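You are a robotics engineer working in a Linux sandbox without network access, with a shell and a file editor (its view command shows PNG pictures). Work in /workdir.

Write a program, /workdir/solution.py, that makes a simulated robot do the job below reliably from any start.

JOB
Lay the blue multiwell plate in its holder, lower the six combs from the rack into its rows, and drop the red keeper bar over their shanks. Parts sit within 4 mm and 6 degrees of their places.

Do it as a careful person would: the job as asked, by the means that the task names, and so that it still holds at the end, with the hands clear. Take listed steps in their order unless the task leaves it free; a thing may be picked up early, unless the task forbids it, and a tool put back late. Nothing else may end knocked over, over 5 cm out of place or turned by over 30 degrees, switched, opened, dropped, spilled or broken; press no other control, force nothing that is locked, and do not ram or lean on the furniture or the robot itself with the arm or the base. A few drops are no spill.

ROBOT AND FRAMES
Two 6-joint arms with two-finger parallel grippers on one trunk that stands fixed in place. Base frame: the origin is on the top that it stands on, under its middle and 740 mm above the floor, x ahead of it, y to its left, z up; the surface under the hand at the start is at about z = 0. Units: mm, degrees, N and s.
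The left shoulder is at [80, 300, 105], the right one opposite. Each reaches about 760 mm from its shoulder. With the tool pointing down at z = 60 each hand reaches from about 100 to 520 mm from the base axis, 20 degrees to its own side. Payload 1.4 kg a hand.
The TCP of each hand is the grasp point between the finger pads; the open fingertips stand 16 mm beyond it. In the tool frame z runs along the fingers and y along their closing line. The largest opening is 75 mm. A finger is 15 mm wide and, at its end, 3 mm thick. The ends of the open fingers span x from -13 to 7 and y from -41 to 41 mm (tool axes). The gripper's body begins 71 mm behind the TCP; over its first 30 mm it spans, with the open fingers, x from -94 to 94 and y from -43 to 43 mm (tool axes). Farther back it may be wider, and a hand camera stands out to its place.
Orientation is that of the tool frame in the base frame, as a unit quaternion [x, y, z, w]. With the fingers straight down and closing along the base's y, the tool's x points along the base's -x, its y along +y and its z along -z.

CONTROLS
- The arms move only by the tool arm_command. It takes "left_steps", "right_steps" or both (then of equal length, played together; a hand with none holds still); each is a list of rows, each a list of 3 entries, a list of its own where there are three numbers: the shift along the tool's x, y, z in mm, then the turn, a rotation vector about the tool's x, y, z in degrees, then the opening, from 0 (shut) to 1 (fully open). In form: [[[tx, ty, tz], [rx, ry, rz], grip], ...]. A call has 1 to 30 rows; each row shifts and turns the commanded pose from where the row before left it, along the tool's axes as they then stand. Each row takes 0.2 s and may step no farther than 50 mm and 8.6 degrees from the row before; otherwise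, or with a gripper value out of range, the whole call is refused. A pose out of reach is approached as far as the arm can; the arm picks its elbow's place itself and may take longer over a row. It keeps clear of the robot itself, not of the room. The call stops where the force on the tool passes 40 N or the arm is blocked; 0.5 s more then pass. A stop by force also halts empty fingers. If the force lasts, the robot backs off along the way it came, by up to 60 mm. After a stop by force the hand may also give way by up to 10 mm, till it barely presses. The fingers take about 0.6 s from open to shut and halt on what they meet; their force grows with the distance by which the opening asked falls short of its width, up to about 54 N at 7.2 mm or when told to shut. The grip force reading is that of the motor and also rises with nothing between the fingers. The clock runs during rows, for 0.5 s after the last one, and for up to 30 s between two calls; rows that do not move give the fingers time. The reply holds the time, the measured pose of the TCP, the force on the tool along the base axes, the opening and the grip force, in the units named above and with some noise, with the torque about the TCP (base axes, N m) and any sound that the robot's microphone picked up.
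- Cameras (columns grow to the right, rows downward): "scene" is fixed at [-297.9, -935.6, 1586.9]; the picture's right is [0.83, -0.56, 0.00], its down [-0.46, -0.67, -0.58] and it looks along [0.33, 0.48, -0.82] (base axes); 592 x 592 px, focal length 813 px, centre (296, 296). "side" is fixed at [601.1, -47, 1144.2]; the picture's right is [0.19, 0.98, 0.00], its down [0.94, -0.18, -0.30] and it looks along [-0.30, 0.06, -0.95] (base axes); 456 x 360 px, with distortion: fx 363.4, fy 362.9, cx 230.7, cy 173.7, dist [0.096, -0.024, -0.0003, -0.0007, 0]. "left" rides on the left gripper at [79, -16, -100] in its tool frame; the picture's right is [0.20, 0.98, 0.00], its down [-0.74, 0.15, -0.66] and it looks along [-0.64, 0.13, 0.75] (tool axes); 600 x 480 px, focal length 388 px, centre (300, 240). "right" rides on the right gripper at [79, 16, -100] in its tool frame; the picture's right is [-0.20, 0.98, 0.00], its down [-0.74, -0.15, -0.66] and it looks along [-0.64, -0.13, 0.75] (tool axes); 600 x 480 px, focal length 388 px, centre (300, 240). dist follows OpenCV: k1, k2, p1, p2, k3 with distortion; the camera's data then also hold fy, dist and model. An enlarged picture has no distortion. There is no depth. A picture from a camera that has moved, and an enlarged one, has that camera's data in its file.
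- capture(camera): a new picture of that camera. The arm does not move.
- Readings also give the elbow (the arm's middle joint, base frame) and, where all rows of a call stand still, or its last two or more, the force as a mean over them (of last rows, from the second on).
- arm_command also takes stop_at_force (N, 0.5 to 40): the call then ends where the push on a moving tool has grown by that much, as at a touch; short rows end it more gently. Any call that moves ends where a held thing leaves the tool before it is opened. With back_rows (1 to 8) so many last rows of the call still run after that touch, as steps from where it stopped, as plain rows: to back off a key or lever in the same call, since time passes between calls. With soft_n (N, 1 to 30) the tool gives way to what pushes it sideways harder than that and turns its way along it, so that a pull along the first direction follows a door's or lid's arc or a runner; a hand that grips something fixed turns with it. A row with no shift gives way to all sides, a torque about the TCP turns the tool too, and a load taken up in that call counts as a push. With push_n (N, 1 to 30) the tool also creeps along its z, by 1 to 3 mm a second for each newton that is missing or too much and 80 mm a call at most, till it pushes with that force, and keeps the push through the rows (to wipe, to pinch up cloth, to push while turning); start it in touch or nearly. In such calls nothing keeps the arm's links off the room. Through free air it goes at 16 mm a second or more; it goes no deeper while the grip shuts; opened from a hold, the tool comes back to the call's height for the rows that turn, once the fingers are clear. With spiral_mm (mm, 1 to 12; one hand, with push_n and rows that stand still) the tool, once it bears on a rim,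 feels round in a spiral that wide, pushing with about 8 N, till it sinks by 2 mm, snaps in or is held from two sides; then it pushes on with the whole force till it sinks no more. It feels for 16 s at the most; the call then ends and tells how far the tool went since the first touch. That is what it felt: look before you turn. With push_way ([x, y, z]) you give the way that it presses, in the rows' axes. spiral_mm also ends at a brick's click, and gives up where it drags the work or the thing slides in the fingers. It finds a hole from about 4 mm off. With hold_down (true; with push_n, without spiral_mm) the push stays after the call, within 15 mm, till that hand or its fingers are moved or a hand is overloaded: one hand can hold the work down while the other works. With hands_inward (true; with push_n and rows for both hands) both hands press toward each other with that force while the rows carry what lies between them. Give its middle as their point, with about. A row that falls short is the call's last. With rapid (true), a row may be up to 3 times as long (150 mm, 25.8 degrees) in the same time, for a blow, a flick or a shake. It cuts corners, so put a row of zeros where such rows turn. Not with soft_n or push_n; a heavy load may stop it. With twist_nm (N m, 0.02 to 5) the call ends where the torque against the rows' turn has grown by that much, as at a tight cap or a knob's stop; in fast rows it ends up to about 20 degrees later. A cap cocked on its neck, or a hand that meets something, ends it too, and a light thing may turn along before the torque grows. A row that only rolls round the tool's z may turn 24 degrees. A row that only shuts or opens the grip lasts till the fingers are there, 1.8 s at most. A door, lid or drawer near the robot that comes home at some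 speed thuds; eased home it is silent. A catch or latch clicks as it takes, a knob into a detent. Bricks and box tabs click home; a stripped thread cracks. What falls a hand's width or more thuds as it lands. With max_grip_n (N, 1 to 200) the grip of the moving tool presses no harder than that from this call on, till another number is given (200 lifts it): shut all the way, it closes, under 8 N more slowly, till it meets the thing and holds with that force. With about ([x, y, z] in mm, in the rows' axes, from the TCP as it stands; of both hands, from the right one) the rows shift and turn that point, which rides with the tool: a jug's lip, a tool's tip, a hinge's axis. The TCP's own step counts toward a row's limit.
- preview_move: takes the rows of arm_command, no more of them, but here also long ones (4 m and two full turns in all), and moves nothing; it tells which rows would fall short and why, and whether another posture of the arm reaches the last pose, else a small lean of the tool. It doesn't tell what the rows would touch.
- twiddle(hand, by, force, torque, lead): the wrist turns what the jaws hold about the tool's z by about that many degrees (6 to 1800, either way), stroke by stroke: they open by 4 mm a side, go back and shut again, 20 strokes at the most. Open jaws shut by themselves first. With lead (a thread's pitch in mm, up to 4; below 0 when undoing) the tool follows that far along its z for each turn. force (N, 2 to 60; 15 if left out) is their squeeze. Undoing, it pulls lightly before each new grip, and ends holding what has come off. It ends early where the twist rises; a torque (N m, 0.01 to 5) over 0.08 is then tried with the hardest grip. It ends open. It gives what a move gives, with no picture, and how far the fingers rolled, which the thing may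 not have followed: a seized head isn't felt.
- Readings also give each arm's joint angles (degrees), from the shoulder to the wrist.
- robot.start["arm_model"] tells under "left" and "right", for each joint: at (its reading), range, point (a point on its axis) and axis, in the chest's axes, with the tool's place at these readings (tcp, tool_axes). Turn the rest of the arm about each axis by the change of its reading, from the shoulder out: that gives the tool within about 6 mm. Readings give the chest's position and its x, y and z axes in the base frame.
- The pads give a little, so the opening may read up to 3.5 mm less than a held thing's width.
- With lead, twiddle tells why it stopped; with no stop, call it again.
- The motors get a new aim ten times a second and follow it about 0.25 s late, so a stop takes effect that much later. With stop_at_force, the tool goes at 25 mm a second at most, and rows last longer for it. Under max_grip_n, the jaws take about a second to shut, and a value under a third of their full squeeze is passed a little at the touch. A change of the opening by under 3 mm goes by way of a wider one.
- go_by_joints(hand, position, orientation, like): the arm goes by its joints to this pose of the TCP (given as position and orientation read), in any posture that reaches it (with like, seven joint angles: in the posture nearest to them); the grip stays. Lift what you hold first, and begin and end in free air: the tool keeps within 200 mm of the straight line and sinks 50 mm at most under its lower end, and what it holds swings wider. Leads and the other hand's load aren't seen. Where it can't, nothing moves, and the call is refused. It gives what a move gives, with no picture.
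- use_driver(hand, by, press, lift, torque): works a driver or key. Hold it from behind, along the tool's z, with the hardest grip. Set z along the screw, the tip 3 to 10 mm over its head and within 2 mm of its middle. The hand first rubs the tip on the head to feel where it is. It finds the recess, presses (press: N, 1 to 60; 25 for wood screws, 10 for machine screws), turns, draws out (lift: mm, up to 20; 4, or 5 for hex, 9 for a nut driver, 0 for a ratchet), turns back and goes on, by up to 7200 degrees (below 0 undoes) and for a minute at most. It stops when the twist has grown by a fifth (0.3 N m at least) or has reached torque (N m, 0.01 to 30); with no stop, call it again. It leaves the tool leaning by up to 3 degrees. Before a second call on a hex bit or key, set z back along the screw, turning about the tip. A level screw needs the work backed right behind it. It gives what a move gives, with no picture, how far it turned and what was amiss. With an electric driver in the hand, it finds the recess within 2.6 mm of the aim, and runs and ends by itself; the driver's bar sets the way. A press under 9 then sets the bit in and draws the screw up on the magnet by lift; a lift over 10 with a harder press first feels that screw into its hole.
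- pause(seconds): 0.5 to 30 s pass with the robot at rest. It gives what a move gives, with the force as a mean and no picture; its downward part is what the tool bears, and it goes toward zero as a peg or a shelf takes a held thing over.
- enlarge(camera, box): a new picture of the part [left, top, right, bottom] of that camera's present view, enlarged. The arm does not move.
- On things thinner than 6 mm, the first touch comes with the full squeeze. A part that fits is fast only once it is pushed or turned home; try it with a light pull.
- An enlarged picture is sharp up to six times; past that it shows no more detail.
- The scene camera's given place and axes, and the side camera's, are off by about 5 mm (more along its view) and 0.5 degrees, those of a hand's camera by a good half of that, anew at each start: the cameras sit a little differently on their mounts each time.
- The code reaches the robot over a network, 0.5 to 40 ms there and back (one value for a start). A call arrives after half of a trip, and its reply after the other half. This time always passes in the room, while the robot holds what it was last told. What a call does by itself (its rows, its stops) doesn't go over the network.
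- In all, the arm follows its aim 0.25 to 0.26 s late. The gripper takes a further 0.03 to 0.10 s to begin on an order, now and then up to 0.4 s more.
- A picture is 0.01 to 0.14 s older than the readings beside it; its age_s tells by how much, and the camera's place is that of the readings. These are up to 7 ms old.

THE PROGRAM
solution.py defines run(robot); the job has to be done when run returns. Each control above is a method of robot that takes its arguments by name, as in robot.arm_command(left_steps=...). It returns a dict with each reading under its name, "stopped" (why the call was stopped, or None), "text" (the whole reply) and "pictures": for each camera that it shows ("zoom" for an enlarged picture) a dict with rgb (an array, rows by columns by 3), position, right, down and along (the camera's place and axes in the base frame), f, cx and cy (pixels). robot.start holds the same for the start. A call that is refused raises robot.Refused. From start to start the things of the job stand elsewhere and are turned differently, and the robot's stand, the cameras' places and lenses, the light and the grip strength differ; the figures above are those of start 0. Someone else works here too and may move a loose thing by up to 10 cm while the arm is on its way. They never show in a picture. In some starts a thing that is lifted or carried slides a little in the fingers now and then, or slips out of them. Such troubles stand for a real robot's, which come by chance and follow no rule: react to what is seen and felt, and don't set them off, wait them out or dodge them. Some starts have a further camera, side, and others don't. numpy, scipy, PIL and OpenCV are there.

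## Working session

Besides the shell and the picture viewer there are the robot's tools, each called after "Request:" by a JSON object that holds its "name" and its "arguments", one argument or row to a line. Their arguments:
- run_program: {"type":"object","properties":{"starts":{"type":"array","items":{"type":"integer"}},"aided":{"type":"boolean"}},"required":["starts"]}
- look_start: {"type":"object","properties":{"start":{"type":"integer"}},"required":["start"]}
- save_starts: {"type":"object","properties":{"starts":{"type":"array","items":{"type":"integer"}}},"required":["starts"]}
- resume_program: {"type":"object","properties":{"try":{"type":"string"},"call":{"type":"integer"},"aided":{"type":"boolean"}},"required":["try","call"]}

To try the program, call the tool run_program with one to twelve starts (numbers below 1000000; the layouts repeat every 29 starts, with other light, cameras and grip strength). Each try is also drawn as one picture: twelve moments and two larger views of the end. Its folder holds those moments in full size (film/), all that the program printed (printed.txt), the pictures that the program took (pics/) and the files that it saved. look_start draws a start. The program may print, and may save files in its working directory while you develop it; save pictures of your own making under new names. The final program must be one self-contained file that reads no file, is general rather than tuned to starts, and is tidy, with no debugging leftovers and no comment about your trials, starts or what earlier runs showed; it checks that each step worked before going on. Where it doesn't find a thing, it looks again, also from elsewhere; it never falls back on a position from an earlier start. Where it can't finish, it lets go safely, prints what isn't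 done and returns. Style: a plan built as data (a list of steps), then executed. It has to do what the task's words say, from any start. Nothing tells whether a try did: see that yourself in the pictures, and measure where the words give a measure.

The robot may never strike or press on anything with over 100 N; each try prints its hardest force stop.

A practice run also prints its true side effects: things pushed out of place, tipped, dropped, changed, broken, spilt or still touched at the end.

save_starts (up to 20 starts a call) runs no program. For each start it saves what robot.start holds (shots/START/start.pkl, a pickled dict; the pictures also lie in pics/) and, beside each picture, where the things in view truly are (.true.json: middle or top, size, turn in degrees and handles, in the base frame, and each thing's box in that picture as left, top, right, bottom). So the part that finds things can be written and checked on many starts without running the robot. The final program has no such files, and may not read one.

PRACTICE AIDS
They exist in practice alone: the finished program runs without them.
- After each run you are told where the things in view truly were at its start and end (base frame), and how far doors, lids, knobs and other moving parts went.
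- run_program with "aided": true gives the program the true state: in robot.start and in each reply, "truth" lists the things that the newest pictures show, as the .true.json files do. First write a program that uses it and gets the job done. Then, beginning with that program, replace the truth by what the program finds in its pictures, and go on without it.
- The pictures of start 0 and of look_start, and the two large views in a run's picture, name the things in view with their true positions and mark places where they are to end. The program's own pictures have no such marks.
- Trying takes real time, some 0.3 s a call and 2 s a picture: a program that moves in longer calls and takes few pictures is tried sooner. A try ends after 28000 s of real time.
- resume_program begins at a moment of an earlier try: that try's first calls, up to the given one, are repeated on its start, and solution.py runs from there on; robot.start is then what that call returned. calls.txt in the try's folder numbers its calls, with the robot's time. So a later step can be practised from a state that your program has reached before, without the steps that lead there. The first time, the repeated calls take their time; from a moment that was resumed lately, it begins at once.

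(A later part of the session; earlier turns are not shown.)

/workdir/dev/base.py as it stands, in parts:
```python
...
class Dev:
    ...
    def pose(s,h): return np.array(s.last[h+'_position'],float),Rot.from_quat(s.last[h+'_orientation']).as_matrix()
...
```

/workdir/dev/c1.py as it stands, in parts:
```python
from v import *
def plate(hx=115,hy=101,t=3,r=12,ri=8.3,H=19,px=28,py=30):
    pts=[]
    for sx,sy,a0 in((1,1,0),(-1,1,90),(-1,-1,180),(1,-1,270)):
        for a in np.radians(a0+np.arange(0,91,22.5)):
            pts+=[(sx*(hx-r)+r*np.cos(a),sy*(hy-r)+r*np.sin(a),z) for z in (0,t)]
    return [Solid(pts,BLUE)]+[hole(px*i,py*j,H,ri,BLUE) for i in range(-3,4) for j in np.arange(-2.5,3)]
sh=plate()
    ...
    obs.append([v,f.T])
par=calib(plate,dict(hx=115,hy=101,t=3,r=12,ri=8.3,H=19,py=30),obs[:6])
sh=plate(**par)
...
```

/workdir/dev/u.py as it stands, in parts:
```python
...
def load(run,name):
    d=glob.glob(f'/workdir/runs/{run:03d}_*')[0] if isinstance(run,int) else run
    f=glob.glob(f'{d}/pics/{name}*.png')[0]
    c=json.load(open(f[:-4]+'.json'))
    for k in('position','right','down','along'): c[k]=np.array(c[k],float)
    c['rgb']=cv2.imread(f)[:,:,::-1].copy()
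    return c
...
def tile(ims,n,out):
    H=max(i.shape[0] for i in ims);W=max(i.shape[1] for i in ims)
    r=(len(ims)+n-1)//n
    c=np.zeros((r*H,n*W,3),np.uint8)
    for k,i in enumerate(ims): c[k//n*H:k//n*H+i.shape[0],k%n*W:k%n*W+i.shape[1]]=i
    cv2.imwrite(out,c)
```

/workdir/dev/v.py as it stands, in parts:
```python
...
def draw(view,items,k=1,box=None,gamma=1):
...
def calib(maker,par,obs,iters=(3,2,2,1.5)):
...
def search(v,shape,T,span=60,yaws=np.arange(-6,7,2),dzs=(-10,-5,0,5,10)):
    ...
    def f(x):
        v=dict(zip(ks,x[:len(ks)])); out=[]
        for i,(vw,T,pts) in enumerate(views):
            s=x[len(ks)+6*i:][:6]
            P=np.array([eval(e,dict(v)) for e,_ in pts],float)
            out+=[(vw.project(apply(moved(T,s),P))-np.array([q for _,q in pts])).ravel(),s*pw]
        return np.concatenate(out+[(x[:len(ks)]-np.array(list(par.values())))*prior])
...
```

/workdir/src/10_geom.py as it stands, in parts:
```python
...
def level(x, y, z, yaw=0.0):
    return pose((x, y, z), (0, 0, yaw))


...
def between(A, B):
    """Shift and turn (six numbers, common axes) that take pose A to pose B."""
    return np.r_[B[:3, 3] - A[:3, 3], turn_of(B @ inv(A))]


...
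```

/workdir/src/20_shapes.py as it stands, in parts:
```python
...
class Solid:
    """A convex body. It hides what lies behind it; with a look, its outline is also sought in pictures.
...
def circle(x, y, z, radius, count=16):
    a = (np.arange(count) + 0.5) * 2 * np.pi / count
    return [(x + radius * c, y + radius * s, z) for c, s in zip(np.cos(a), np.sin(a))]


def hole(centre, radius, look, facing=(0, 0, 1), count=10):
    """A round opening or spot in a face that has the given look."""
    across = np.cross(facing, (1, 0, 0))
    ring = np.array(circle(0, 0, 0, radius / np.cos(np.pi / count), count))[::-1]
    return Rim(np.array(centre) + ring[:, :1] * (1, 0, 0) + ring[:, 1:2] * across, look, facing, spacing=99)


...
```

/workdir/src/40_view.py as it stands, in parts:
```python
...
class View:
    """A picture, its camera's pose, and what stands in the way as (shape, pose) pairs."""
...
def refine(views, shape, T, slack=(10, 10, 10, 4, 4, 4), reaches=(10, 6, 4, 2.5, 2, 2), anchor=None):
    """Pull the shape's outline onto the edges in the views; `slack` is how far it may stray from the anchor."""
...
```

View /workdir/v/a.png

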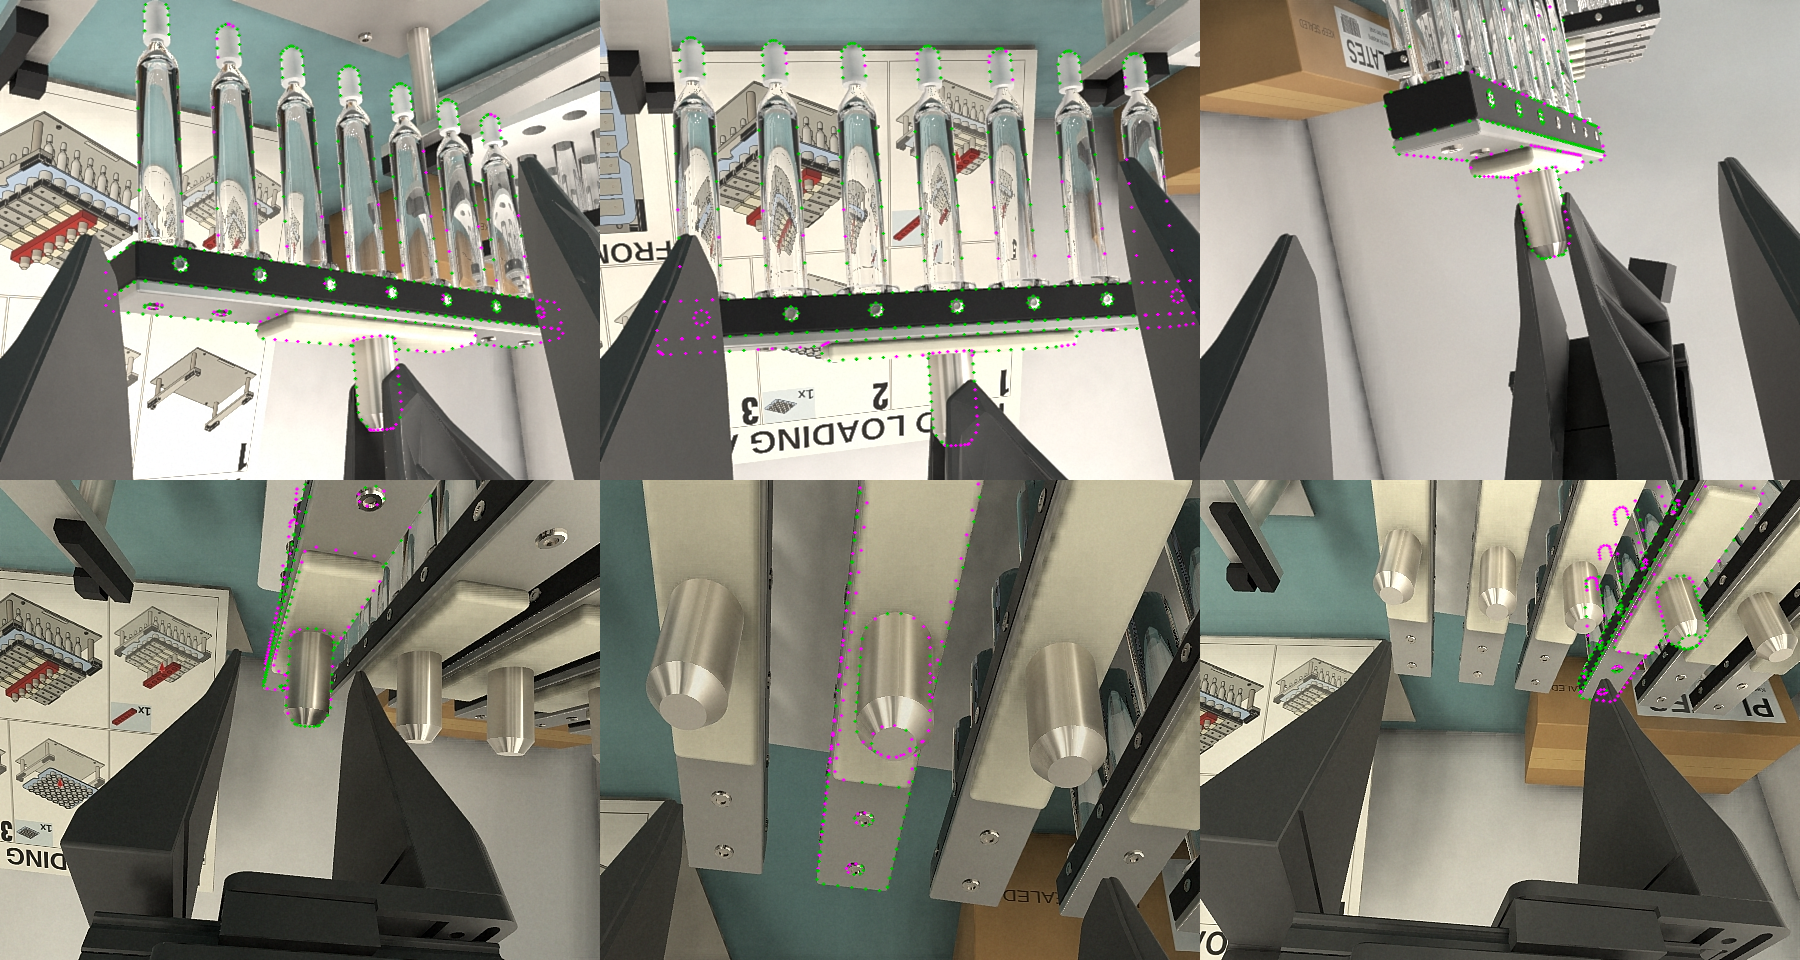

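```bash
cd /workdir; sed -i 's/hole(px\*i,py\*j,H,ri,BLUE)/hole((px*i,py*j,H),ri,BLUE)/; s/px=28,py=30)/px=28.4,py=30.4)/; s/py=30),obs/py=30.4),obs/' dev/c1.py; sed -i 's/^tile.*//' dev/c1.py; python3 dev/c1.py | sed 's/np.float64//g' | grep hx | tail -2
cat > dev/c6.py <<'E'
from v import *
def holder(X=114.8,Y=128.4,hb=10.5,L=49,wt=7.6,wb=11.9,S=104,t=8,BX=115,BY=126,H=72,hv=3,Sg=0.,bt=3,PX=85,PY=116,pr=6,RY=104):
    out=[Solid(box(-BX,BX,-BY,BY,-H-bt,-H),BRIGHT,spacing=10)]
    for sy in(-1,1):
        out.append(Solid(box(-X,X,sy*RY,sy*Y,-t,0),ANY,spacing=10))
        for sx in(-1,1):
            sec=((0,0),(wb,0),(wb,hv),(wt,hb),(0,hb))
            out.append(Solid([(sx*x,sy*(Y-w),z) for x in(X-L,X) for w,z in sec],DARK,spacing=3))
            out.append(Solid([(sx*(X-w),sy*y,z) for y in(S,Y-wb-Sg) for w,z in sec],DARK,spacing=3))
            out.append(Solid(circle(sx*PX,sy*PY,-H,pr)+circle(sx*PX,sy*PY,-t,pr),ANY,joined=(-t,),spacing=10))
    return out
T0=level(322,-23,75,0)
sh=holder()
obs=[]
for run,n in((3,'012'),(4,'024'),(4,'026'),(4,'029'),(4,'032'),(5,'006'),(5,'008'),(5,'023'),(5,'029'),(5,'026'),(5,'040')):
    v=View(load(run,n)); T=search(v,sh,T0,span=45,yaws=(-3,-1,1,3),dzs=(-8,-4,0,4,8)); f=refine([v],sh,T); f=refine([v],sh,f.T); obs.append([v,f.T]); print(n,between(T0,f.T),round(f.share,2))
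par=calib(holder,dict(Y=128.4,hb=10.5,L=49,wt=7.6,wb=11.9,S=104,t=8,BX=115,BY=126,H=72,hv=3,bt=3,PX=85,PY=116,pr=6,RY=104),obs,(8,6,5,4,4,3,3,2,2,2))
sh=holder(**par)
for v,T in obs: print(between(T0,T))
tile([draw(v,[(sh,T)])[:480] for v,T in [obs[i] for i in(0,2,3,4,6,8)]],3,'v/a.png')
def bar(hy=16,H=14,p=30.4,r=9.5):
    return [Solid(box(-93,93,-hy,hy,0,H),RED)]+[hole((p*i,0,H),r,RED) for i in np.arange(-2.5,3)]
sh=bar(); T0=level(449,-497,0,-75); obs=[]
for run,n in((3,'015'),(4,'019'),(4,'020')):
    v=View(load(run,n)); T=search(v,sh,T0); f=refine([v],sh,T); f=refine([v],sh,f.T); obs.append([v,f.T]); print(n,between(T0,f.T),round(f.share,2))
calib(bar,dict(hy=16,H=14,p=30.4,r=9.5),obs)
E
python3 dev/c6.py | sed 's/np.float64//g' | awk '/^{.Y/{n++; if(n<10)next} {print}'
```

```text
{'hx': 115.31, 'hy': 101.33, 't': 3.93, 'r': 13.87, 'ri': 7.97, 'H': 18.22, 'py': 30.37} [(0.97), (0.55), (0.85), (0.49), (0.62), (0.43)]
sd {'hx': 0.19, 'hy': 0.31, 't': 0.99, 'r': 0.57, 'ri': 0.04, 'H': 0.72, 'py': 0.07}
012 [  0.74  -0.19 -10.21  -0.05  -0.24  -0.37] 0.78
024 [-7.69  7.56 -6.61  0.41  1.4  -1.22] 0.31
026 [-12.9    6.15   1.14   4.65   2.97   1.24] 0.46
029 [-16.9    4.53   4.38   3.55   2.07   0.58] 0.74
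032 [-19.41   0.52   3.01   4.07   2.56   0.06] 0.71
006 [-21.99  10.88   6.82   2.39   1.94   1.21] 0.8
008 [-12.42  17.21 -16.87   1.01   3.25   1.24] 0.81
023 [-17.36  13.71  -0.86   0.26   0.56   0.05] 0.42
029 [-13.53   4.26  -9.43   0.28   2.05   0.9 ] 0.44
026 [-22.32   8.48   5.06   1.39   1.88   1.52] 0.72
040 [  0.67   1.13 -14.46   1.01  -1.03  -0.9 ] 0.47
{'Y': 128.71, 'hb': 10.95, 'L': 49.16, 'wt': 8.01, 'wb': 11.95, 'S': 103.79, 't': 7.71, 'BX': 114.5, 'BY': 128.58, 'H': 72.73, 'hv': 4.26, 'bt': 0.68, 'PX': 85.09, 'PY': 117.08, 'pr': 6.34, 'RY': 103.92} [(0.88), (0.33), (0.43), (0.76), (0.82), (0.82), (0.84), (0.43), (0.44), (0.76), (0.5)]
sd {'Y': 0.17, 'hb': 0.1, 'L': 0.11, 'wt': 0.2, 'wb': 0.1, 'S': 0.18, 't': 0.14, 'BX': 0.17, 'BY': 0.26, 'H': 0.2, 'hv': 0.37, 'bt': 0.69, 'PX': 0.12, 'PY': 0.19, 'pr': 0.08, 'RY': 0.18}
[ 0.32 -0.66 -9.57 -0.29 -0.41 -0.48]
[-10.25   7.58  -5.73   0.3    0.28  -1.06]
[-12.45   8.26   0.44   4.1    2.59   0.75]
[-16.61   3.32   6.12   2.83   2.14   0.67]
[-18.54   1.28   4.7    2.54   2.43   0.06]
[-22.11  10.89   6.76   2.25   1.77   0.99]
[-12.33  17.17 -16.98   1.19   3.04   1.35]
[-17.15  14.1   -1.53   0.38   0.25  -0.11]
[-11.47   4.42 -10.38   0.56   1.77   0.92]
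[-22.     8.9    4.85   1.49   1.67   1.43]
[-2.06 -5.24 -3.8  -0.13 -0.83 -0.76]
015 [ 8.89 -7.97 -2.07 -2.56  6.37 -0.61] 0.73
019 [ 9.18 -1.61 -6.82  0.48 -6.29 -0.99] 0.72
020 [ 9.12 -2.36 -6.78  2.67 -5.95 -0.4 ] 0.62
{'hy': 15.61, 'H': 14.06, 'p': 30.34, 'r': 9.08} [(0.73), (0.71), (0.62)]
{'hy': 15.43, 'H': 14.72, 'p': 30.33, 'r': 8.93} [(0.88), (0.79), (0.61)]
{'hy': 15.32, 'H': 15.21, 'p': 30.34, 'r': 8.85} [(0.88), (0.84), (0.71)]
{'hy': 15.25, 'H': 15.54, 'p': 30.33, 'r': 8.81} [(0.88), (0.87), (0.81)]
sd {'hy': 0.14, 'H': 0.65, 'p': 0.08, 'r': 0.08}
```

View /workdir/v/a.png

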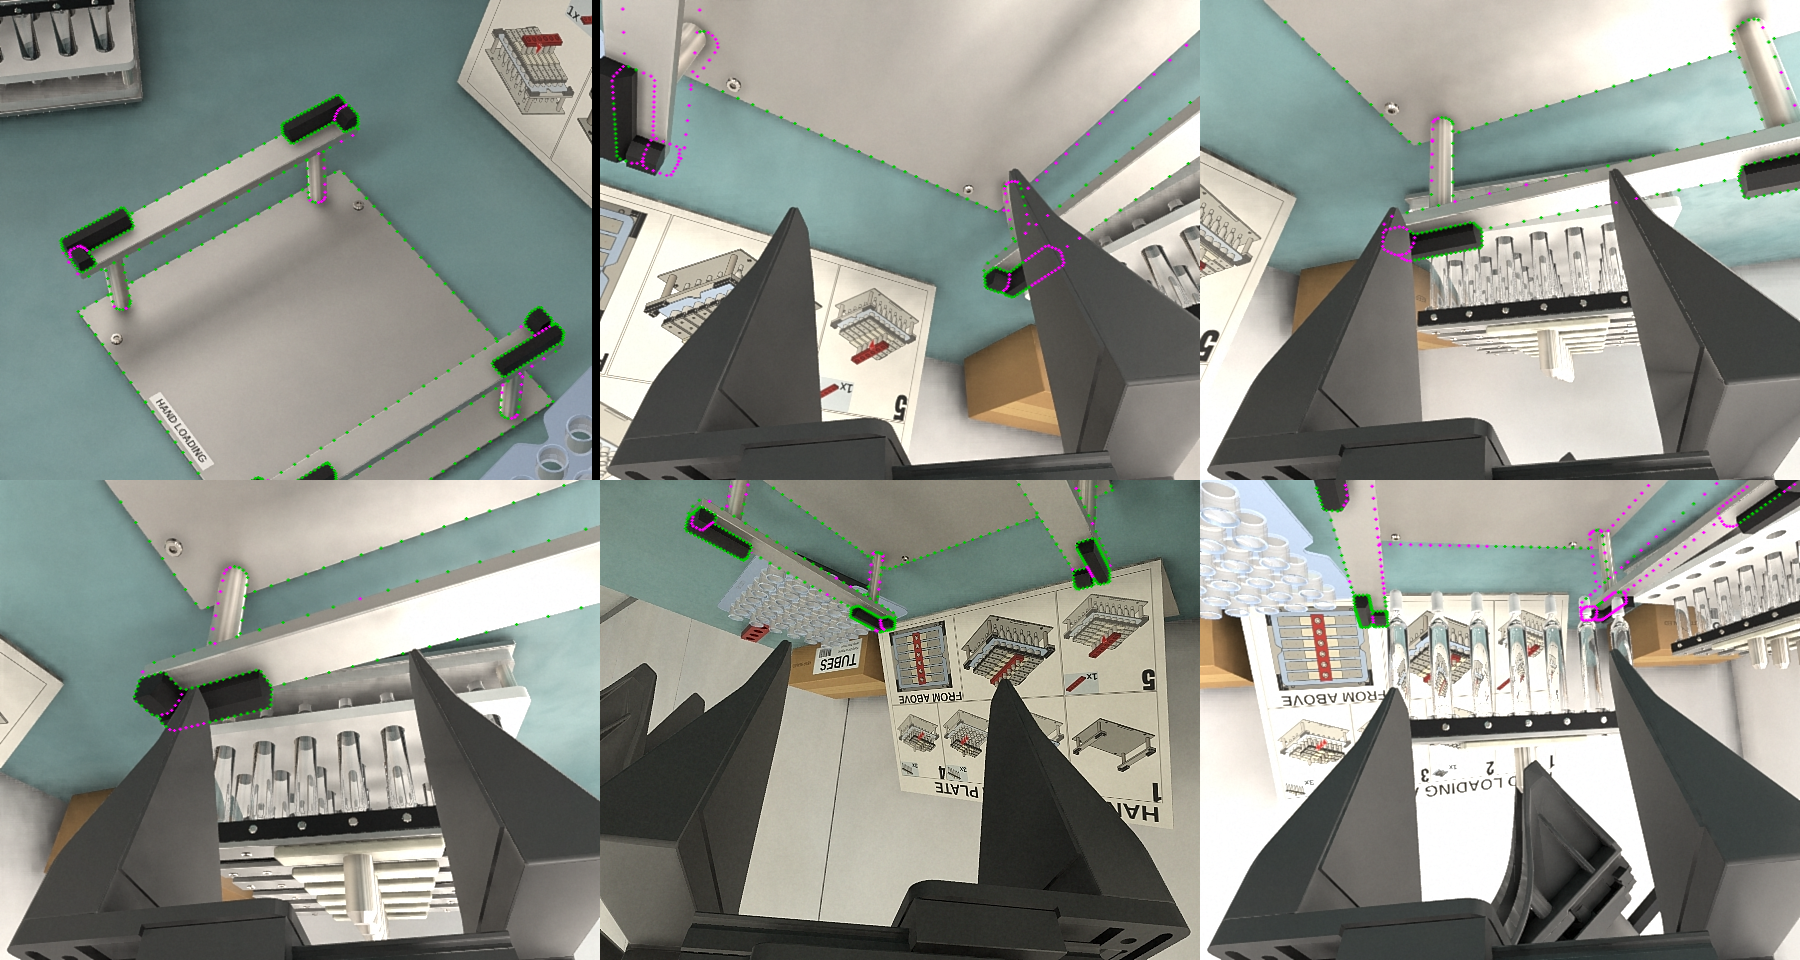

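```bash
cd /workdir; sed -n 1,24p runs/005_start1/calls.txt | tr '\n' ';'; cat dev/base.py > solution.py; cat >> solution.py <<'E'
def run(robot):
    np.set_printoptions(suppress=True,precision=1)
    d=Dev(robot); rng=np.random.default_rng(0)
    d.grip['left']=0.
    def err(h,p,R):
        q,Q=d.pose(h); return np.r_[p-q,Rot.from_matrix(R@Q.T).as_rotvec(degrees=True)]
    def step(h,e,wig=0):
        p,R=d.cmd[h]; p=p+e[:3]; R=Rot.from_rotvec(e[3:],degrees=True).as_matrix()@R
        rows=[]
        if wig:
            for a in wig:
                v=np.array([1.,.6,-1])*a
                rows+=d.rows(h,p+v,Rot.from_rotvec(np.array([.3,.3,.3])*a,degrees=True).as_matrix()@R,n=1)
        rows+=d.rows(h,p,R,step=10)
        d.last=robot.arm_command(**{h+'_steps':rows})
    for h in('left','right'):
      p0,R0=d.pose(h)
      for mode in('plain','gain.7','wig'):
        print(h,mode)
        for t in range(4):
            p=p0+rng.normal(size=3)*6; R=Rot.from_rotvec(rng.normal(size=3)*1.5,degrees=True).as_matrix()@R0
            out=[]
            for i in range(6):
                e=err(h,p,R)
                step(h,e*(.7 if mode=='gain.7' and i else 1),(3,-2.4,1.8,-1.2,.6) if mode=='wig' else 0)
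                e=err(h,p,R); out.append('%.1f/%.1f'%(np.linalg.norm(e[:3]),np.linalg.norm(e[3:])))
            print(out,e)
    a=d.pose('left')[0]; d.last=robot.pause(seconds=10); print(d.pose('left')[0]-a, d.last['text'])
E
```

```text
1 1.0 s arm_command;2 2.9 s arm_command;3 4.1 s arm_command;4 6.0 s arm_command;5 6.0 s capture;6 8.0 s arm_command;7 8.0 s capture;8 9.8 s arm_command;9 9.8 s capture;10 12.1 s arm_command;11 12.2 s capture;12 14.3 s arm_command;13 14.3 s capture;14 17.3 s arm_command;15 17.3 s capture;16 18.3 s arm_command;17 22.3 s arm_command;18 22.4 s capture;19 22.4 s capture;20 22.4 s enlarge;21 23.6 s arm_command;22 23.6 s capture;23 23.6 s enlarge;24 25.0 s arm_command;
```

Request:
{"name": "resume_program", "arguments": {
  "try": "runs/005_start1",
  "call": 18
}}

```text
start 1: the program ran to its end; ended at 191 s after 145 calls; force stops 0; side effects: load comb is still touched; picture: runs/006_start1/film.png
truly, at the start (base frame, mm): blue multiwell plate middle [405.0, -284.0, 44.0], turned -77.0 degrees; slim pipette comb middle [365.0, 203.0, 81.0], turned -9.0 degrees; slim pipette comb middle [371.0, 244.0, 81.0], turned -9.0 degrees; slim pipette comb middle [377.0, 283.0, 81.0], turned -9.0 degrees; slim pipette comb middle [384.0, 327.0, 81.0], turned -9.0 degrees; slim pipette comb middle [390.0, 369.0, 81.0], turned -9.0 degrees; slim pipette comb middle [396.0, 411.0, 81.0], turned -9.0 degrees; keeper bar middle [449.0, -497.0, 7.0], turned -165.0 degrees; rest block middle [405.0, -284.0, 17.0], turned -77.0 degrees; six-row rack middle [380.0, 305.0, 23.0], turned -9.0 degrees; tube case middle [638.0, -447.0, 43.0], turned -89.0 degrees; leaflet middle [630.0, -83.0, 142.0], turned -89.0 degrees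; plate case middle [638.0, 403.0, 43.0], turned -91.0 degrees
truly, at the end (base frame, mm): blue multiwell plate middle [405.0, -284.0, 44.0], turned -77.0 degrees; slim pipette comb middle [329.0, -30.0, 174.0], turned -88.0 degrees; slim pipette comb middle [371.0, 244.0, 81.0], turned -9.0 degrees; slim pipette comb middle [377.0, 283.0, 81.0], turned -9.0 degrees; slim pipette comb middle [384.0, 327.0, 81.0], turned -9.0 degrees; slim pipette comb middle [390.0, 369.0, 81.0], turned -9.0 degrees; slim pipette comb middle [396.0, 411.0, 81.0], turned -9.0 degrees; keeper bar middle [449.0, -497.0, 7.0], turned -165.0 degrees; rest block middle [405.0, -284.0, 17.0], turned -77.0 degrees; leaflet middle [630.0, -83.0, 142.0], turned -89.0 degrees; six-row rack middle [380.0, 305.0, 23.0], turned -9.0 degrees
 '1.8/0.2', '1.4/0.1', '1.6/0.2'] [-1.   1.2  0.4  0.1  0.2  0.1]
left wig
['1.9/0.7', '1.3/0.3', '0.7/0.1', '1.8/0.5', '0.6/0.3', '2.5/0.3'] [-0.5  0.3  2.4 -0.1 -0.2  0.1]
['2.2/0.2', '0.8/0.3', '1.7/0.4', '0.8/0.2', '1.4/0.2', '0.8/0.1'] [-0.6  0.4  0.3  0.  -0.  -0.1]
['1.6/0.3', '1.7/0.4', '1.6/0.3', '1.9/0.1', '2.0/0.3', '2.0/0.2'] [-0.6 -1.3  1.4 -0.1 -0.1 -0. ]
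['0.5/0.4', '1.1/0.4', '0.8/0.3', '0.3/0.2', '2.2/0.2', '1.3/0.3'] [ 0.3 -0.8 -1.  -0.1  0.1 -0.2]
right plain
['1.9/0.7', '1.3/0.2', '1.0/0.3', '0.9/0.2', '0.7/0.3', '1.3/0.3'] [ 0.6  0.2  1.1  0.2 -0.2  0. ]
['2.5/0.3', '2.3/0.3', '1.0/0.4', '1.2/0.2', '0.7/0.2', '0.5/0.2'] [ 0.3  0.3 -0.3  0.   0.  -0.2]
['2.1/0.4', '1.3/0.2', '0.9/0.2', '0.6/0.1', '1.0/0.2', '0.9/0.2'] [ 0.3 -0.5  0.7  0.  -0.1 -0.1]
['1.2/0.5', '0.6/0.2', '1.3/0.3', '1.2/0.1', '1.0/0.2', '1.2/0.2'] [ 0.3  0.2  1.1  0.1 -0.2 -0.1]
right gain.7
['4.2/0.7', '1.7/0.4', '1.5/0.2', '1.7/0.4', '1.3/0.3', '1.0/0.3'] [ 0.2  0.6 -0.8  0.1 -0.2  0.2]
['1.3/0.3', '0.8/0.2', '1.2/0.4', '1.1/0.3', '0.6/0.1', '0.4/0.2'] [ 0.4  0.1 -0.1  0.1  0.1  0.1]
['2.8/0.5', '1.4/0.2', '1.6/0.2', '1.8/0.3', '0.8/0.1', '1.0/0.1'] [-0.8 -0.2  0.5  0.  -0.   0.1]
['2.3/0.4', '1.9/0.5', '0.7/0.1', '0.4/0.3', '0.7/0.4', '0.5/0.3'] [-0.2  0.2  0.3  0.2 -0.2  0. ]
right wig
['1.2/0.3', '2.3/0.4', '0.8/0.5', '0.4/0.3', '1.7/0.2', '1.5/0.5'] [-1.   1.1  0.5  0.2 -0.4  0. ]
['1.3/0.2', '0.6/0.5', '0.7/0.4', '1.2/0.0', '0.6/0.2', '1.3/0.2'] [ 0.6 -0.9  0.6 -0.1 -0.1  0.1]
['1.8/0.4', '1.4/0.4', '1.4/0.2', '1.0/0.4', '1.7/0.2', '1.3/0.2'] [ 1.1  0.6  0.5 -0.  -0.   0.2]
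['1.1/0.2', '0.2/0.1', '1.8/0.3', '1.4/0.4', '1.0/0.4', '0.5/0.4'] [-0.5  0.1 -0.1  0.3 -0.  -0.1]
[ 0.  -0.1 -0.1] time_s: 190.6
left_position: [328.0, -10.5, 235.3]
left_orientation: [0.648, 0.695, -0.221, 0.219]
left_ft_force: [0.5, 0.1, -2.8]
left_mean force: [-0.14, 0.1, -2.27]
left_ft_torque: [0.03, 0.01, -0.01]
left_finger_gap: 15.2
left_finger_force: 52.0
left_joint angles: [42.8, 18.0, 0.0, 61.1, 73.6, 65.2, -37.0]
left_elbow: [134.9, 230.9, 355.8]
right_position: [188.9, -146.5, 225.6]
right_orientation: [-0.382, 0.866, 0.136, 0.293]
right_ft_force: [-0.4, 0.4, -0.1]
right_mean force: [-0.38, 0.28, -0.37]
right_ft_torque: [0.01, -0.04, -0.02]
right_finger_gap: 75.0
right_finger_force: 0.0
right_joint angles: [50.2, -35.3, 0.0, 110.1, 67.5, 90.9, 2.2]
right_elbow: [-25.0, -402.1, 320.0]
chest position: [0.1, 0.0, 105.1]
chest axes: [[1.0, 0.0, 0.0], [0.0, 1.0, 0.0], [0.0, 0.0, 1.0]]
```

```bash
cd /workdir; R=$(ls -d runs/*|tail -1); head -32 $R/printed.txt
```

```text
left plain
['1.3/0.6', '1.9/0.2', '1.8/0.1', '0.9/0.2', '1.5/0.2', '1.4/0.2'] [ 0.1  0.3 -1.4 -0.1  0.1  0. ]
['3.8/0.8', '2.5/0.2', '2.9/0.4', '2.6/0.4', '2.2/0.4', '0.7/0.2'] [-0.5 -0.3  0.5 -0.2  0.1  0.1]
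['4.9/0.6', '1.3/0.1', '1.0/0.1', '0.9/0.2', '1.0/0.1', '0.9/0.2'] [-0.7  0.5 -0.5  0.1  0.1  0.1]
['2.2/0.6', '1.2/0.2', '0.5/0.3', '0.3/0.2', '3.9/0.4', '2.7/0.2'] [-0.7 -0.6  2.5 -0.1 -0.2 -0.1]
left gain.7
['3.1/0.4', '1.8/0.4', '1.9/0.1', '2.1/0.1', '1.3/0.4', '0.4/0.1'] [ 0.1 -0.3 -0.2  0.1 -0.1  0.1]
['4.8/1.0', '1.3/0.3', '1.2/0.3', '0.7/0.4', '2.2/0.4', '1.2/0.2'] [ 0.  -1.2  0.3 -0.1  0.  -0.1]
['1.7/0.4', '3.5/0.5', '1.1/0.2', '1.0/0.2', '1.0/0.2', '0.8/0.3'] [-0.3  0.5 -0.5 -0.2  0.  -0.2]
['2.4/0.2', '1.2/0.2', '2.8/0.3', '1.8/0.2', '1.4/0.1', '1.6/0.2'] [-1.   1.2  0.4  0.1  0.2  0.1]
left wig
['1.9/0.7', '1.3/0.3', '0.7/0.1', '1.8/0.5', '0.6/0.3', '2.5/0.3'] [-0.5  0.3  2.4 -0.1 -0.2  0.1]
['2.2/0.2', '0.8/0.3', '1.7/0.4', '0.8/0.2', '1.4/0.2', '0.8/0.1'] [-0.6  0.4  0.3  0.  -0.  -0.1]
['1.6/0.3', '1.7/0.4', '1.6/0.3', '1.9/0.1', '2.0/0.3', '2.0/0.2'] [-0.6 -1.3  1.4 -0.1 -0.1 -0. ]
['0.5/0.4', '1.1/0.4', '0.8/0.3', '0.3/0.2', '2.2/0.2', '1.3/0.3'] [ 0.3 -0.8 -1.  -0.1  0.1 -0.2]
right plain
['1.9/0.7', '1.3/0.2', '1.0/0.3', '0.9/0.2', '0.7/0.3', '1.3/0.3'] [ 0.6  0.2  1.1  0.2 -0.2  0. ]
['2.5/0.3', '2.3/0.3', '1.0/0.4', '1.2/0.2', '0.7/0.2', '0.5/0.2'] [ 0.3  0.3 -0.3  0.   0.  -0.2]
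['2.1/0.4', '1.3/0.2', '0.9/0.2', '0.6/0.1', '1.0/0.2', '0.9/0.2'] [ 0.3 -0.5  0.7  0.  -0.1 -0.1]
['1.2/0.5', '0.6/0.2', '1.3/0.3', '1.2/0.1', '1.0/0.2', '1.2/0.2'] [ 0.3  0.2  1.1  0.1 -0.2 -0.1]
right gain.7
['4.2/0.7', '1.7/0.4', '1.5/0.2', '1.7/0.4', '1.3/0.3', '1.0/0.3'] [ 0.2  0.6 -0.8  0.1 -0.2  0.2]
['1.3/0.3', '0.8/0.2', '1.2/0.4', '1.1/0.3', '0.6/0.1', '0.4/0.2'] [ 0.4  0.1 -0.1  0.1  0.1  0.1]
['2.8/0.5', '1.4/0.2', '1.6/0.2', '1.8/0.3', '0.8/0.1', '1.0/0.1'] [-0.8 -0.2  0.5  0.  -0.   0.1]
['2.3/0.4', '1.9/0.5', '0.7/0.1', '0.4/0.3', '0.7/0.4', '0.5/0.3'] [-0.2  0.2  0.3  0.2 -0.2  0. ]
right wig
['1.2/0.3', '2.3/0.4', '0.8/0.5', '0.4/0.3', '1.7/0.2', '1.5/0.5'] [-1.   1.1  0.5  0.2 -0.4  0. ]
['1.3/0.2', '0.6/0.5', '0.7/0.4', '1.2/0.0', '0.6/0.2', '1.3/0.2'] [ 0.6 -0.9  0.6 -0.1 -0.1  0.1]
['1.8/0.4', '1.4/0.4', '1.4/0.2', '1.0/0.4', '1.7/0.2', '1.3/0.2'] [ 1.1  0.6  0.5 -0.  -0.   0.2]
['1.1/0.2', '0.2/0.1', '1.8/0.3', '1.4/0.4', '1.0/0.4', '0.5/0.4'] [-0.5  0.1 -0.1  0.3 -0.  -0.1]
[ 0.  -0.1 -0.1] time_s: 190.6
left_position: [328.0, -10.5, 235.3]
```

```bash
cd /workdir; ls; ls src dev runs shots; wc -l src/* dev/*.py; cat src/10_geom.py src/20_shapes.py
```

```text
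dev
pics
runs
shots
solution.py
src
start0
v
dev:
base.py
c1.py
c2.py
c3.py
c4.py
c5.py
c6.py
combT.pkl
k.py
k2.py
m1.py
m2.py
m3.py
m4.py
m5.py
mont.py
tile.py
u.py
v.py

runs:
002_start1
003_start1
004_start1
005_start1
006_start1

shots:
0
1
10
11
12
13
15
16
17
18
19
2
3
4
5
6
7
8

src:
10_geom.py
20_shapes.py
40_view.py
   66 src/10_geom.py
   93 src/20_shapes.py
  130 src/40_view.py
   65 dev/base.py
   32 dev/c1.py
   18 dev/c2.py
   41 dev/c3.py
   15 dev/c4.py
   19 dev/c5.py
   26 dev/c6.py
   15 dev/k.py
    5 dev/k2.py
   16 dev/m1.py
    3 dev/m2.py
   25 dev/m3.py
   28 dev/m4.py
   13 dev/m5.py
   20 dev/mont.py
   10 dev/tile.py
   31 dev/u.py
   67 dev/v.py
  738 total
import time

import cv2
import numpy as np
from scipy.optimize import least_squares
from scipy.spatial import ConvexHull
from scipy.spatial.transform import Rotation

inv = np.linalg.inv
norm = np.linalg.norm


# ---------------------------------------------------------------- poses (4 x 4, mm and degrees)

def pose(p=(0, 0, 0), rotvec=(0, 0, 0)):
    T = np.eye(4)
    T[:3, :3] = cv2.Rodrigues(np.radians(np.array(rotvec, float)))[0]
    T[:3, 3] = p
    return T


def level(x, y, z, yaw=0.0):
    return pose((x, y, z), (0, 0, yaw))


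def shifted(T, x=0.0, y=0.0, z=0.0):
    return pose((x, y, z)) @ T


def tool_pose(p, heading, lean):
    """Fingers down, their tips swung out by `lean` toward the compass direction `heading`."""
    return level(*p, heading) @ pose(rotvec=(0, 180 - lean, 0))


def apply(T, points):
    return np.asarray(points, float) @ T[:3, :3].T + T[:3, 3]


def turn_of(T):
    return Rotation.from_matrix(T[:3, :3]).as_rotvec(degrees=True)


def yaw_of(T):
    return np.degrees(np.arctan2(T[1, 0], T[0, 0]))


def tilt_of(T):
    return np.degrees(np.arccos(np.clip(T[2, 2], -1, 1)))


def wrap(angle, period=360.0):
    return (angle + period / 2) % period - period / 2


def between(A, B):
    """Shift and turn (six numbers, common axes) that take pose A to pose B."""
    return np.r_[B[:3, 3] - A[:3, 3], turn_of(B @ inv(A))]


def moved(T, step):
    """Pose T shifted by step[:3] and turned about its own origin by step[3:], in common axes."""
    out = pose(rotvec=step[3:]) @ T
    out[:3, 3] = T[:3, 3] + step[:3]
    return out


# ---------------------------------------------------------------- outlines of solids

DARK, BLUE, RED, BRIGHT, CREAM, ANY = range(6)


class Solid:
    """A convex body. It hides what lies behind it; with a look, its outline is also sought in pictures.

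    A capped body has another one lying on its top face; at the `joined` heights it goes on without an edge.
    """

    def __init__(self, corners, look=None, capped=False, joined=(), spacing=5.0):
        hull = ConvexHull(np.array(corners, float))
        self.corners = hull.points[hull.vertices]
        self.centre = self.corners.mean(0)
        self.radius = norm(self.corners - self.centre, axis=1).max()
        self.planes = np.unique(hull.equations.round(5), axis=0)
        self.look, self.capped = look, capped
        rows = []
        for i, neighbours in enumerate(hull.neighbors if look is not None else []):
            for k, j in enumerate(neighbours):
                n1, n2 = hull.equations[[i, j], :3]
                a, b = hull.points[np.delete(hull.simplices[i], k)]
                if j > i and n1 @ n2 < 0.9999 and not (a[2] == b[2] and a[2] in joined):
                    rows += [np.r_[p, d, n1, n2] for p, d in dots_along(a, b, spacing)]
        self.edges = np.array(rows).reshape(-1, 4, 3)

    def outline(self, eye):
        p, d, n1, n2 = self.edges.transpose(1, 0, 2)
        front = [(((eye - p) * n).sum(1) > 0) & ~(self.capped & (n[:, 2] > 0.99)) for n in (n1, n2)]
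        keep = front[0] != front[1]
        n = np.where(front[0][:, None], n1, n2)[keep]
        inward = np.cross(n, d[keep])
        inward *= np.sign(((self.centre - p[keep]) * inward).sum(1))[:, None]
        return p[keep], d[keep], inward


class Rim:
    """A flat closed line on a face; seen from outside, the look lies on its left."""

    def __init__(self, corners, look, facing=(0, 0, 1), spacing=5.0):
        corners = np.array(corners, float)
        rows = [np.r_[p, d] for a, b in zip(corners, np.roll(corners, -1, 0)) for p, d in dots_along(a, b, spacing)]
        self.p, self.d = np.array(rows).reshape(-1, 2, 3).transpose(1, 0, 2)
        self.look, self.facing = look, np.array(facing, float)

    def outline(self, eye):
        ray = eye - self.p
        keep = ray @ self.facing > 0.2 * norm(ray, axis=1)
        return self.p[keep], self.d[keep], np.cross(self.facing, self.d[keep])


def dots_along(a, b, spacing):
    count = max(1, round(norm(b - a) / spacing))
    return [(a + (b - a) * (i + 0.5) / count, (b - a) / norm(b - a)) for i in range(count)]


def box(x0, x1, y0, y1, z0, z1):
    return [(x, y, z) for x in (x0, x1) for y in (y0, y1) for z in (z0, z1)]


def circle(x, y, z, radius, count=16):
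    a = (np.arange(count) + 0.5) * 2 * np.pi / count
    return [(x + radius * c, y + radius * s, z) for c, s in zip(np.cos(a), np.sin(a))]


def hole(centre, radius, look, facing=(0, 0, 1), count=10):
    """A round opening or spot in a face that has the given look."""
    across = np.cross(facing, (1, 0, 0))
    ring = np.array(circle(0, 0, 0, radius / np.cos(np.pi / count), count))[::-1]
    return Rim(np.array(centre) + ring[:, :1] * (1, 0, 0) + ring[:, 1:2] * across, look, facing, spacing=99)


def hidden(points, eye, solids):
    """Which points the solids hide from the eye (all in the solids' frame)."""
    out = np.zeros(len(points), bool)
    ray = points - eye
    length = norm(ray, axis=1)
    ray = ray / length[:, None]
    for solid in solids:
        if not isinstance(solid, Solid):
            continue
        along = ray @ (solid.centre - eye)
        near = np.flatnonzero(~out & (norm(solid.centre - eye) ** 2 - along ** 2 < solid.radius ** 2))
        slope = ray[near] @ solid.planes[:, :3].T
        height = solid.planes[:, :3] @ eye + solid.planes[:, 3] + 0.15
        reach = -height / np.where(np.abs(slope) < 1e-9, 1e-9, slope)
        enter = np.where(slope < 0, reach, 0).max(1)
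        leave = np.where(slope >= 0, reach, 1e9).min(1)
        out[near] = (enter < leave) & (enter < length[near])
    return out
```

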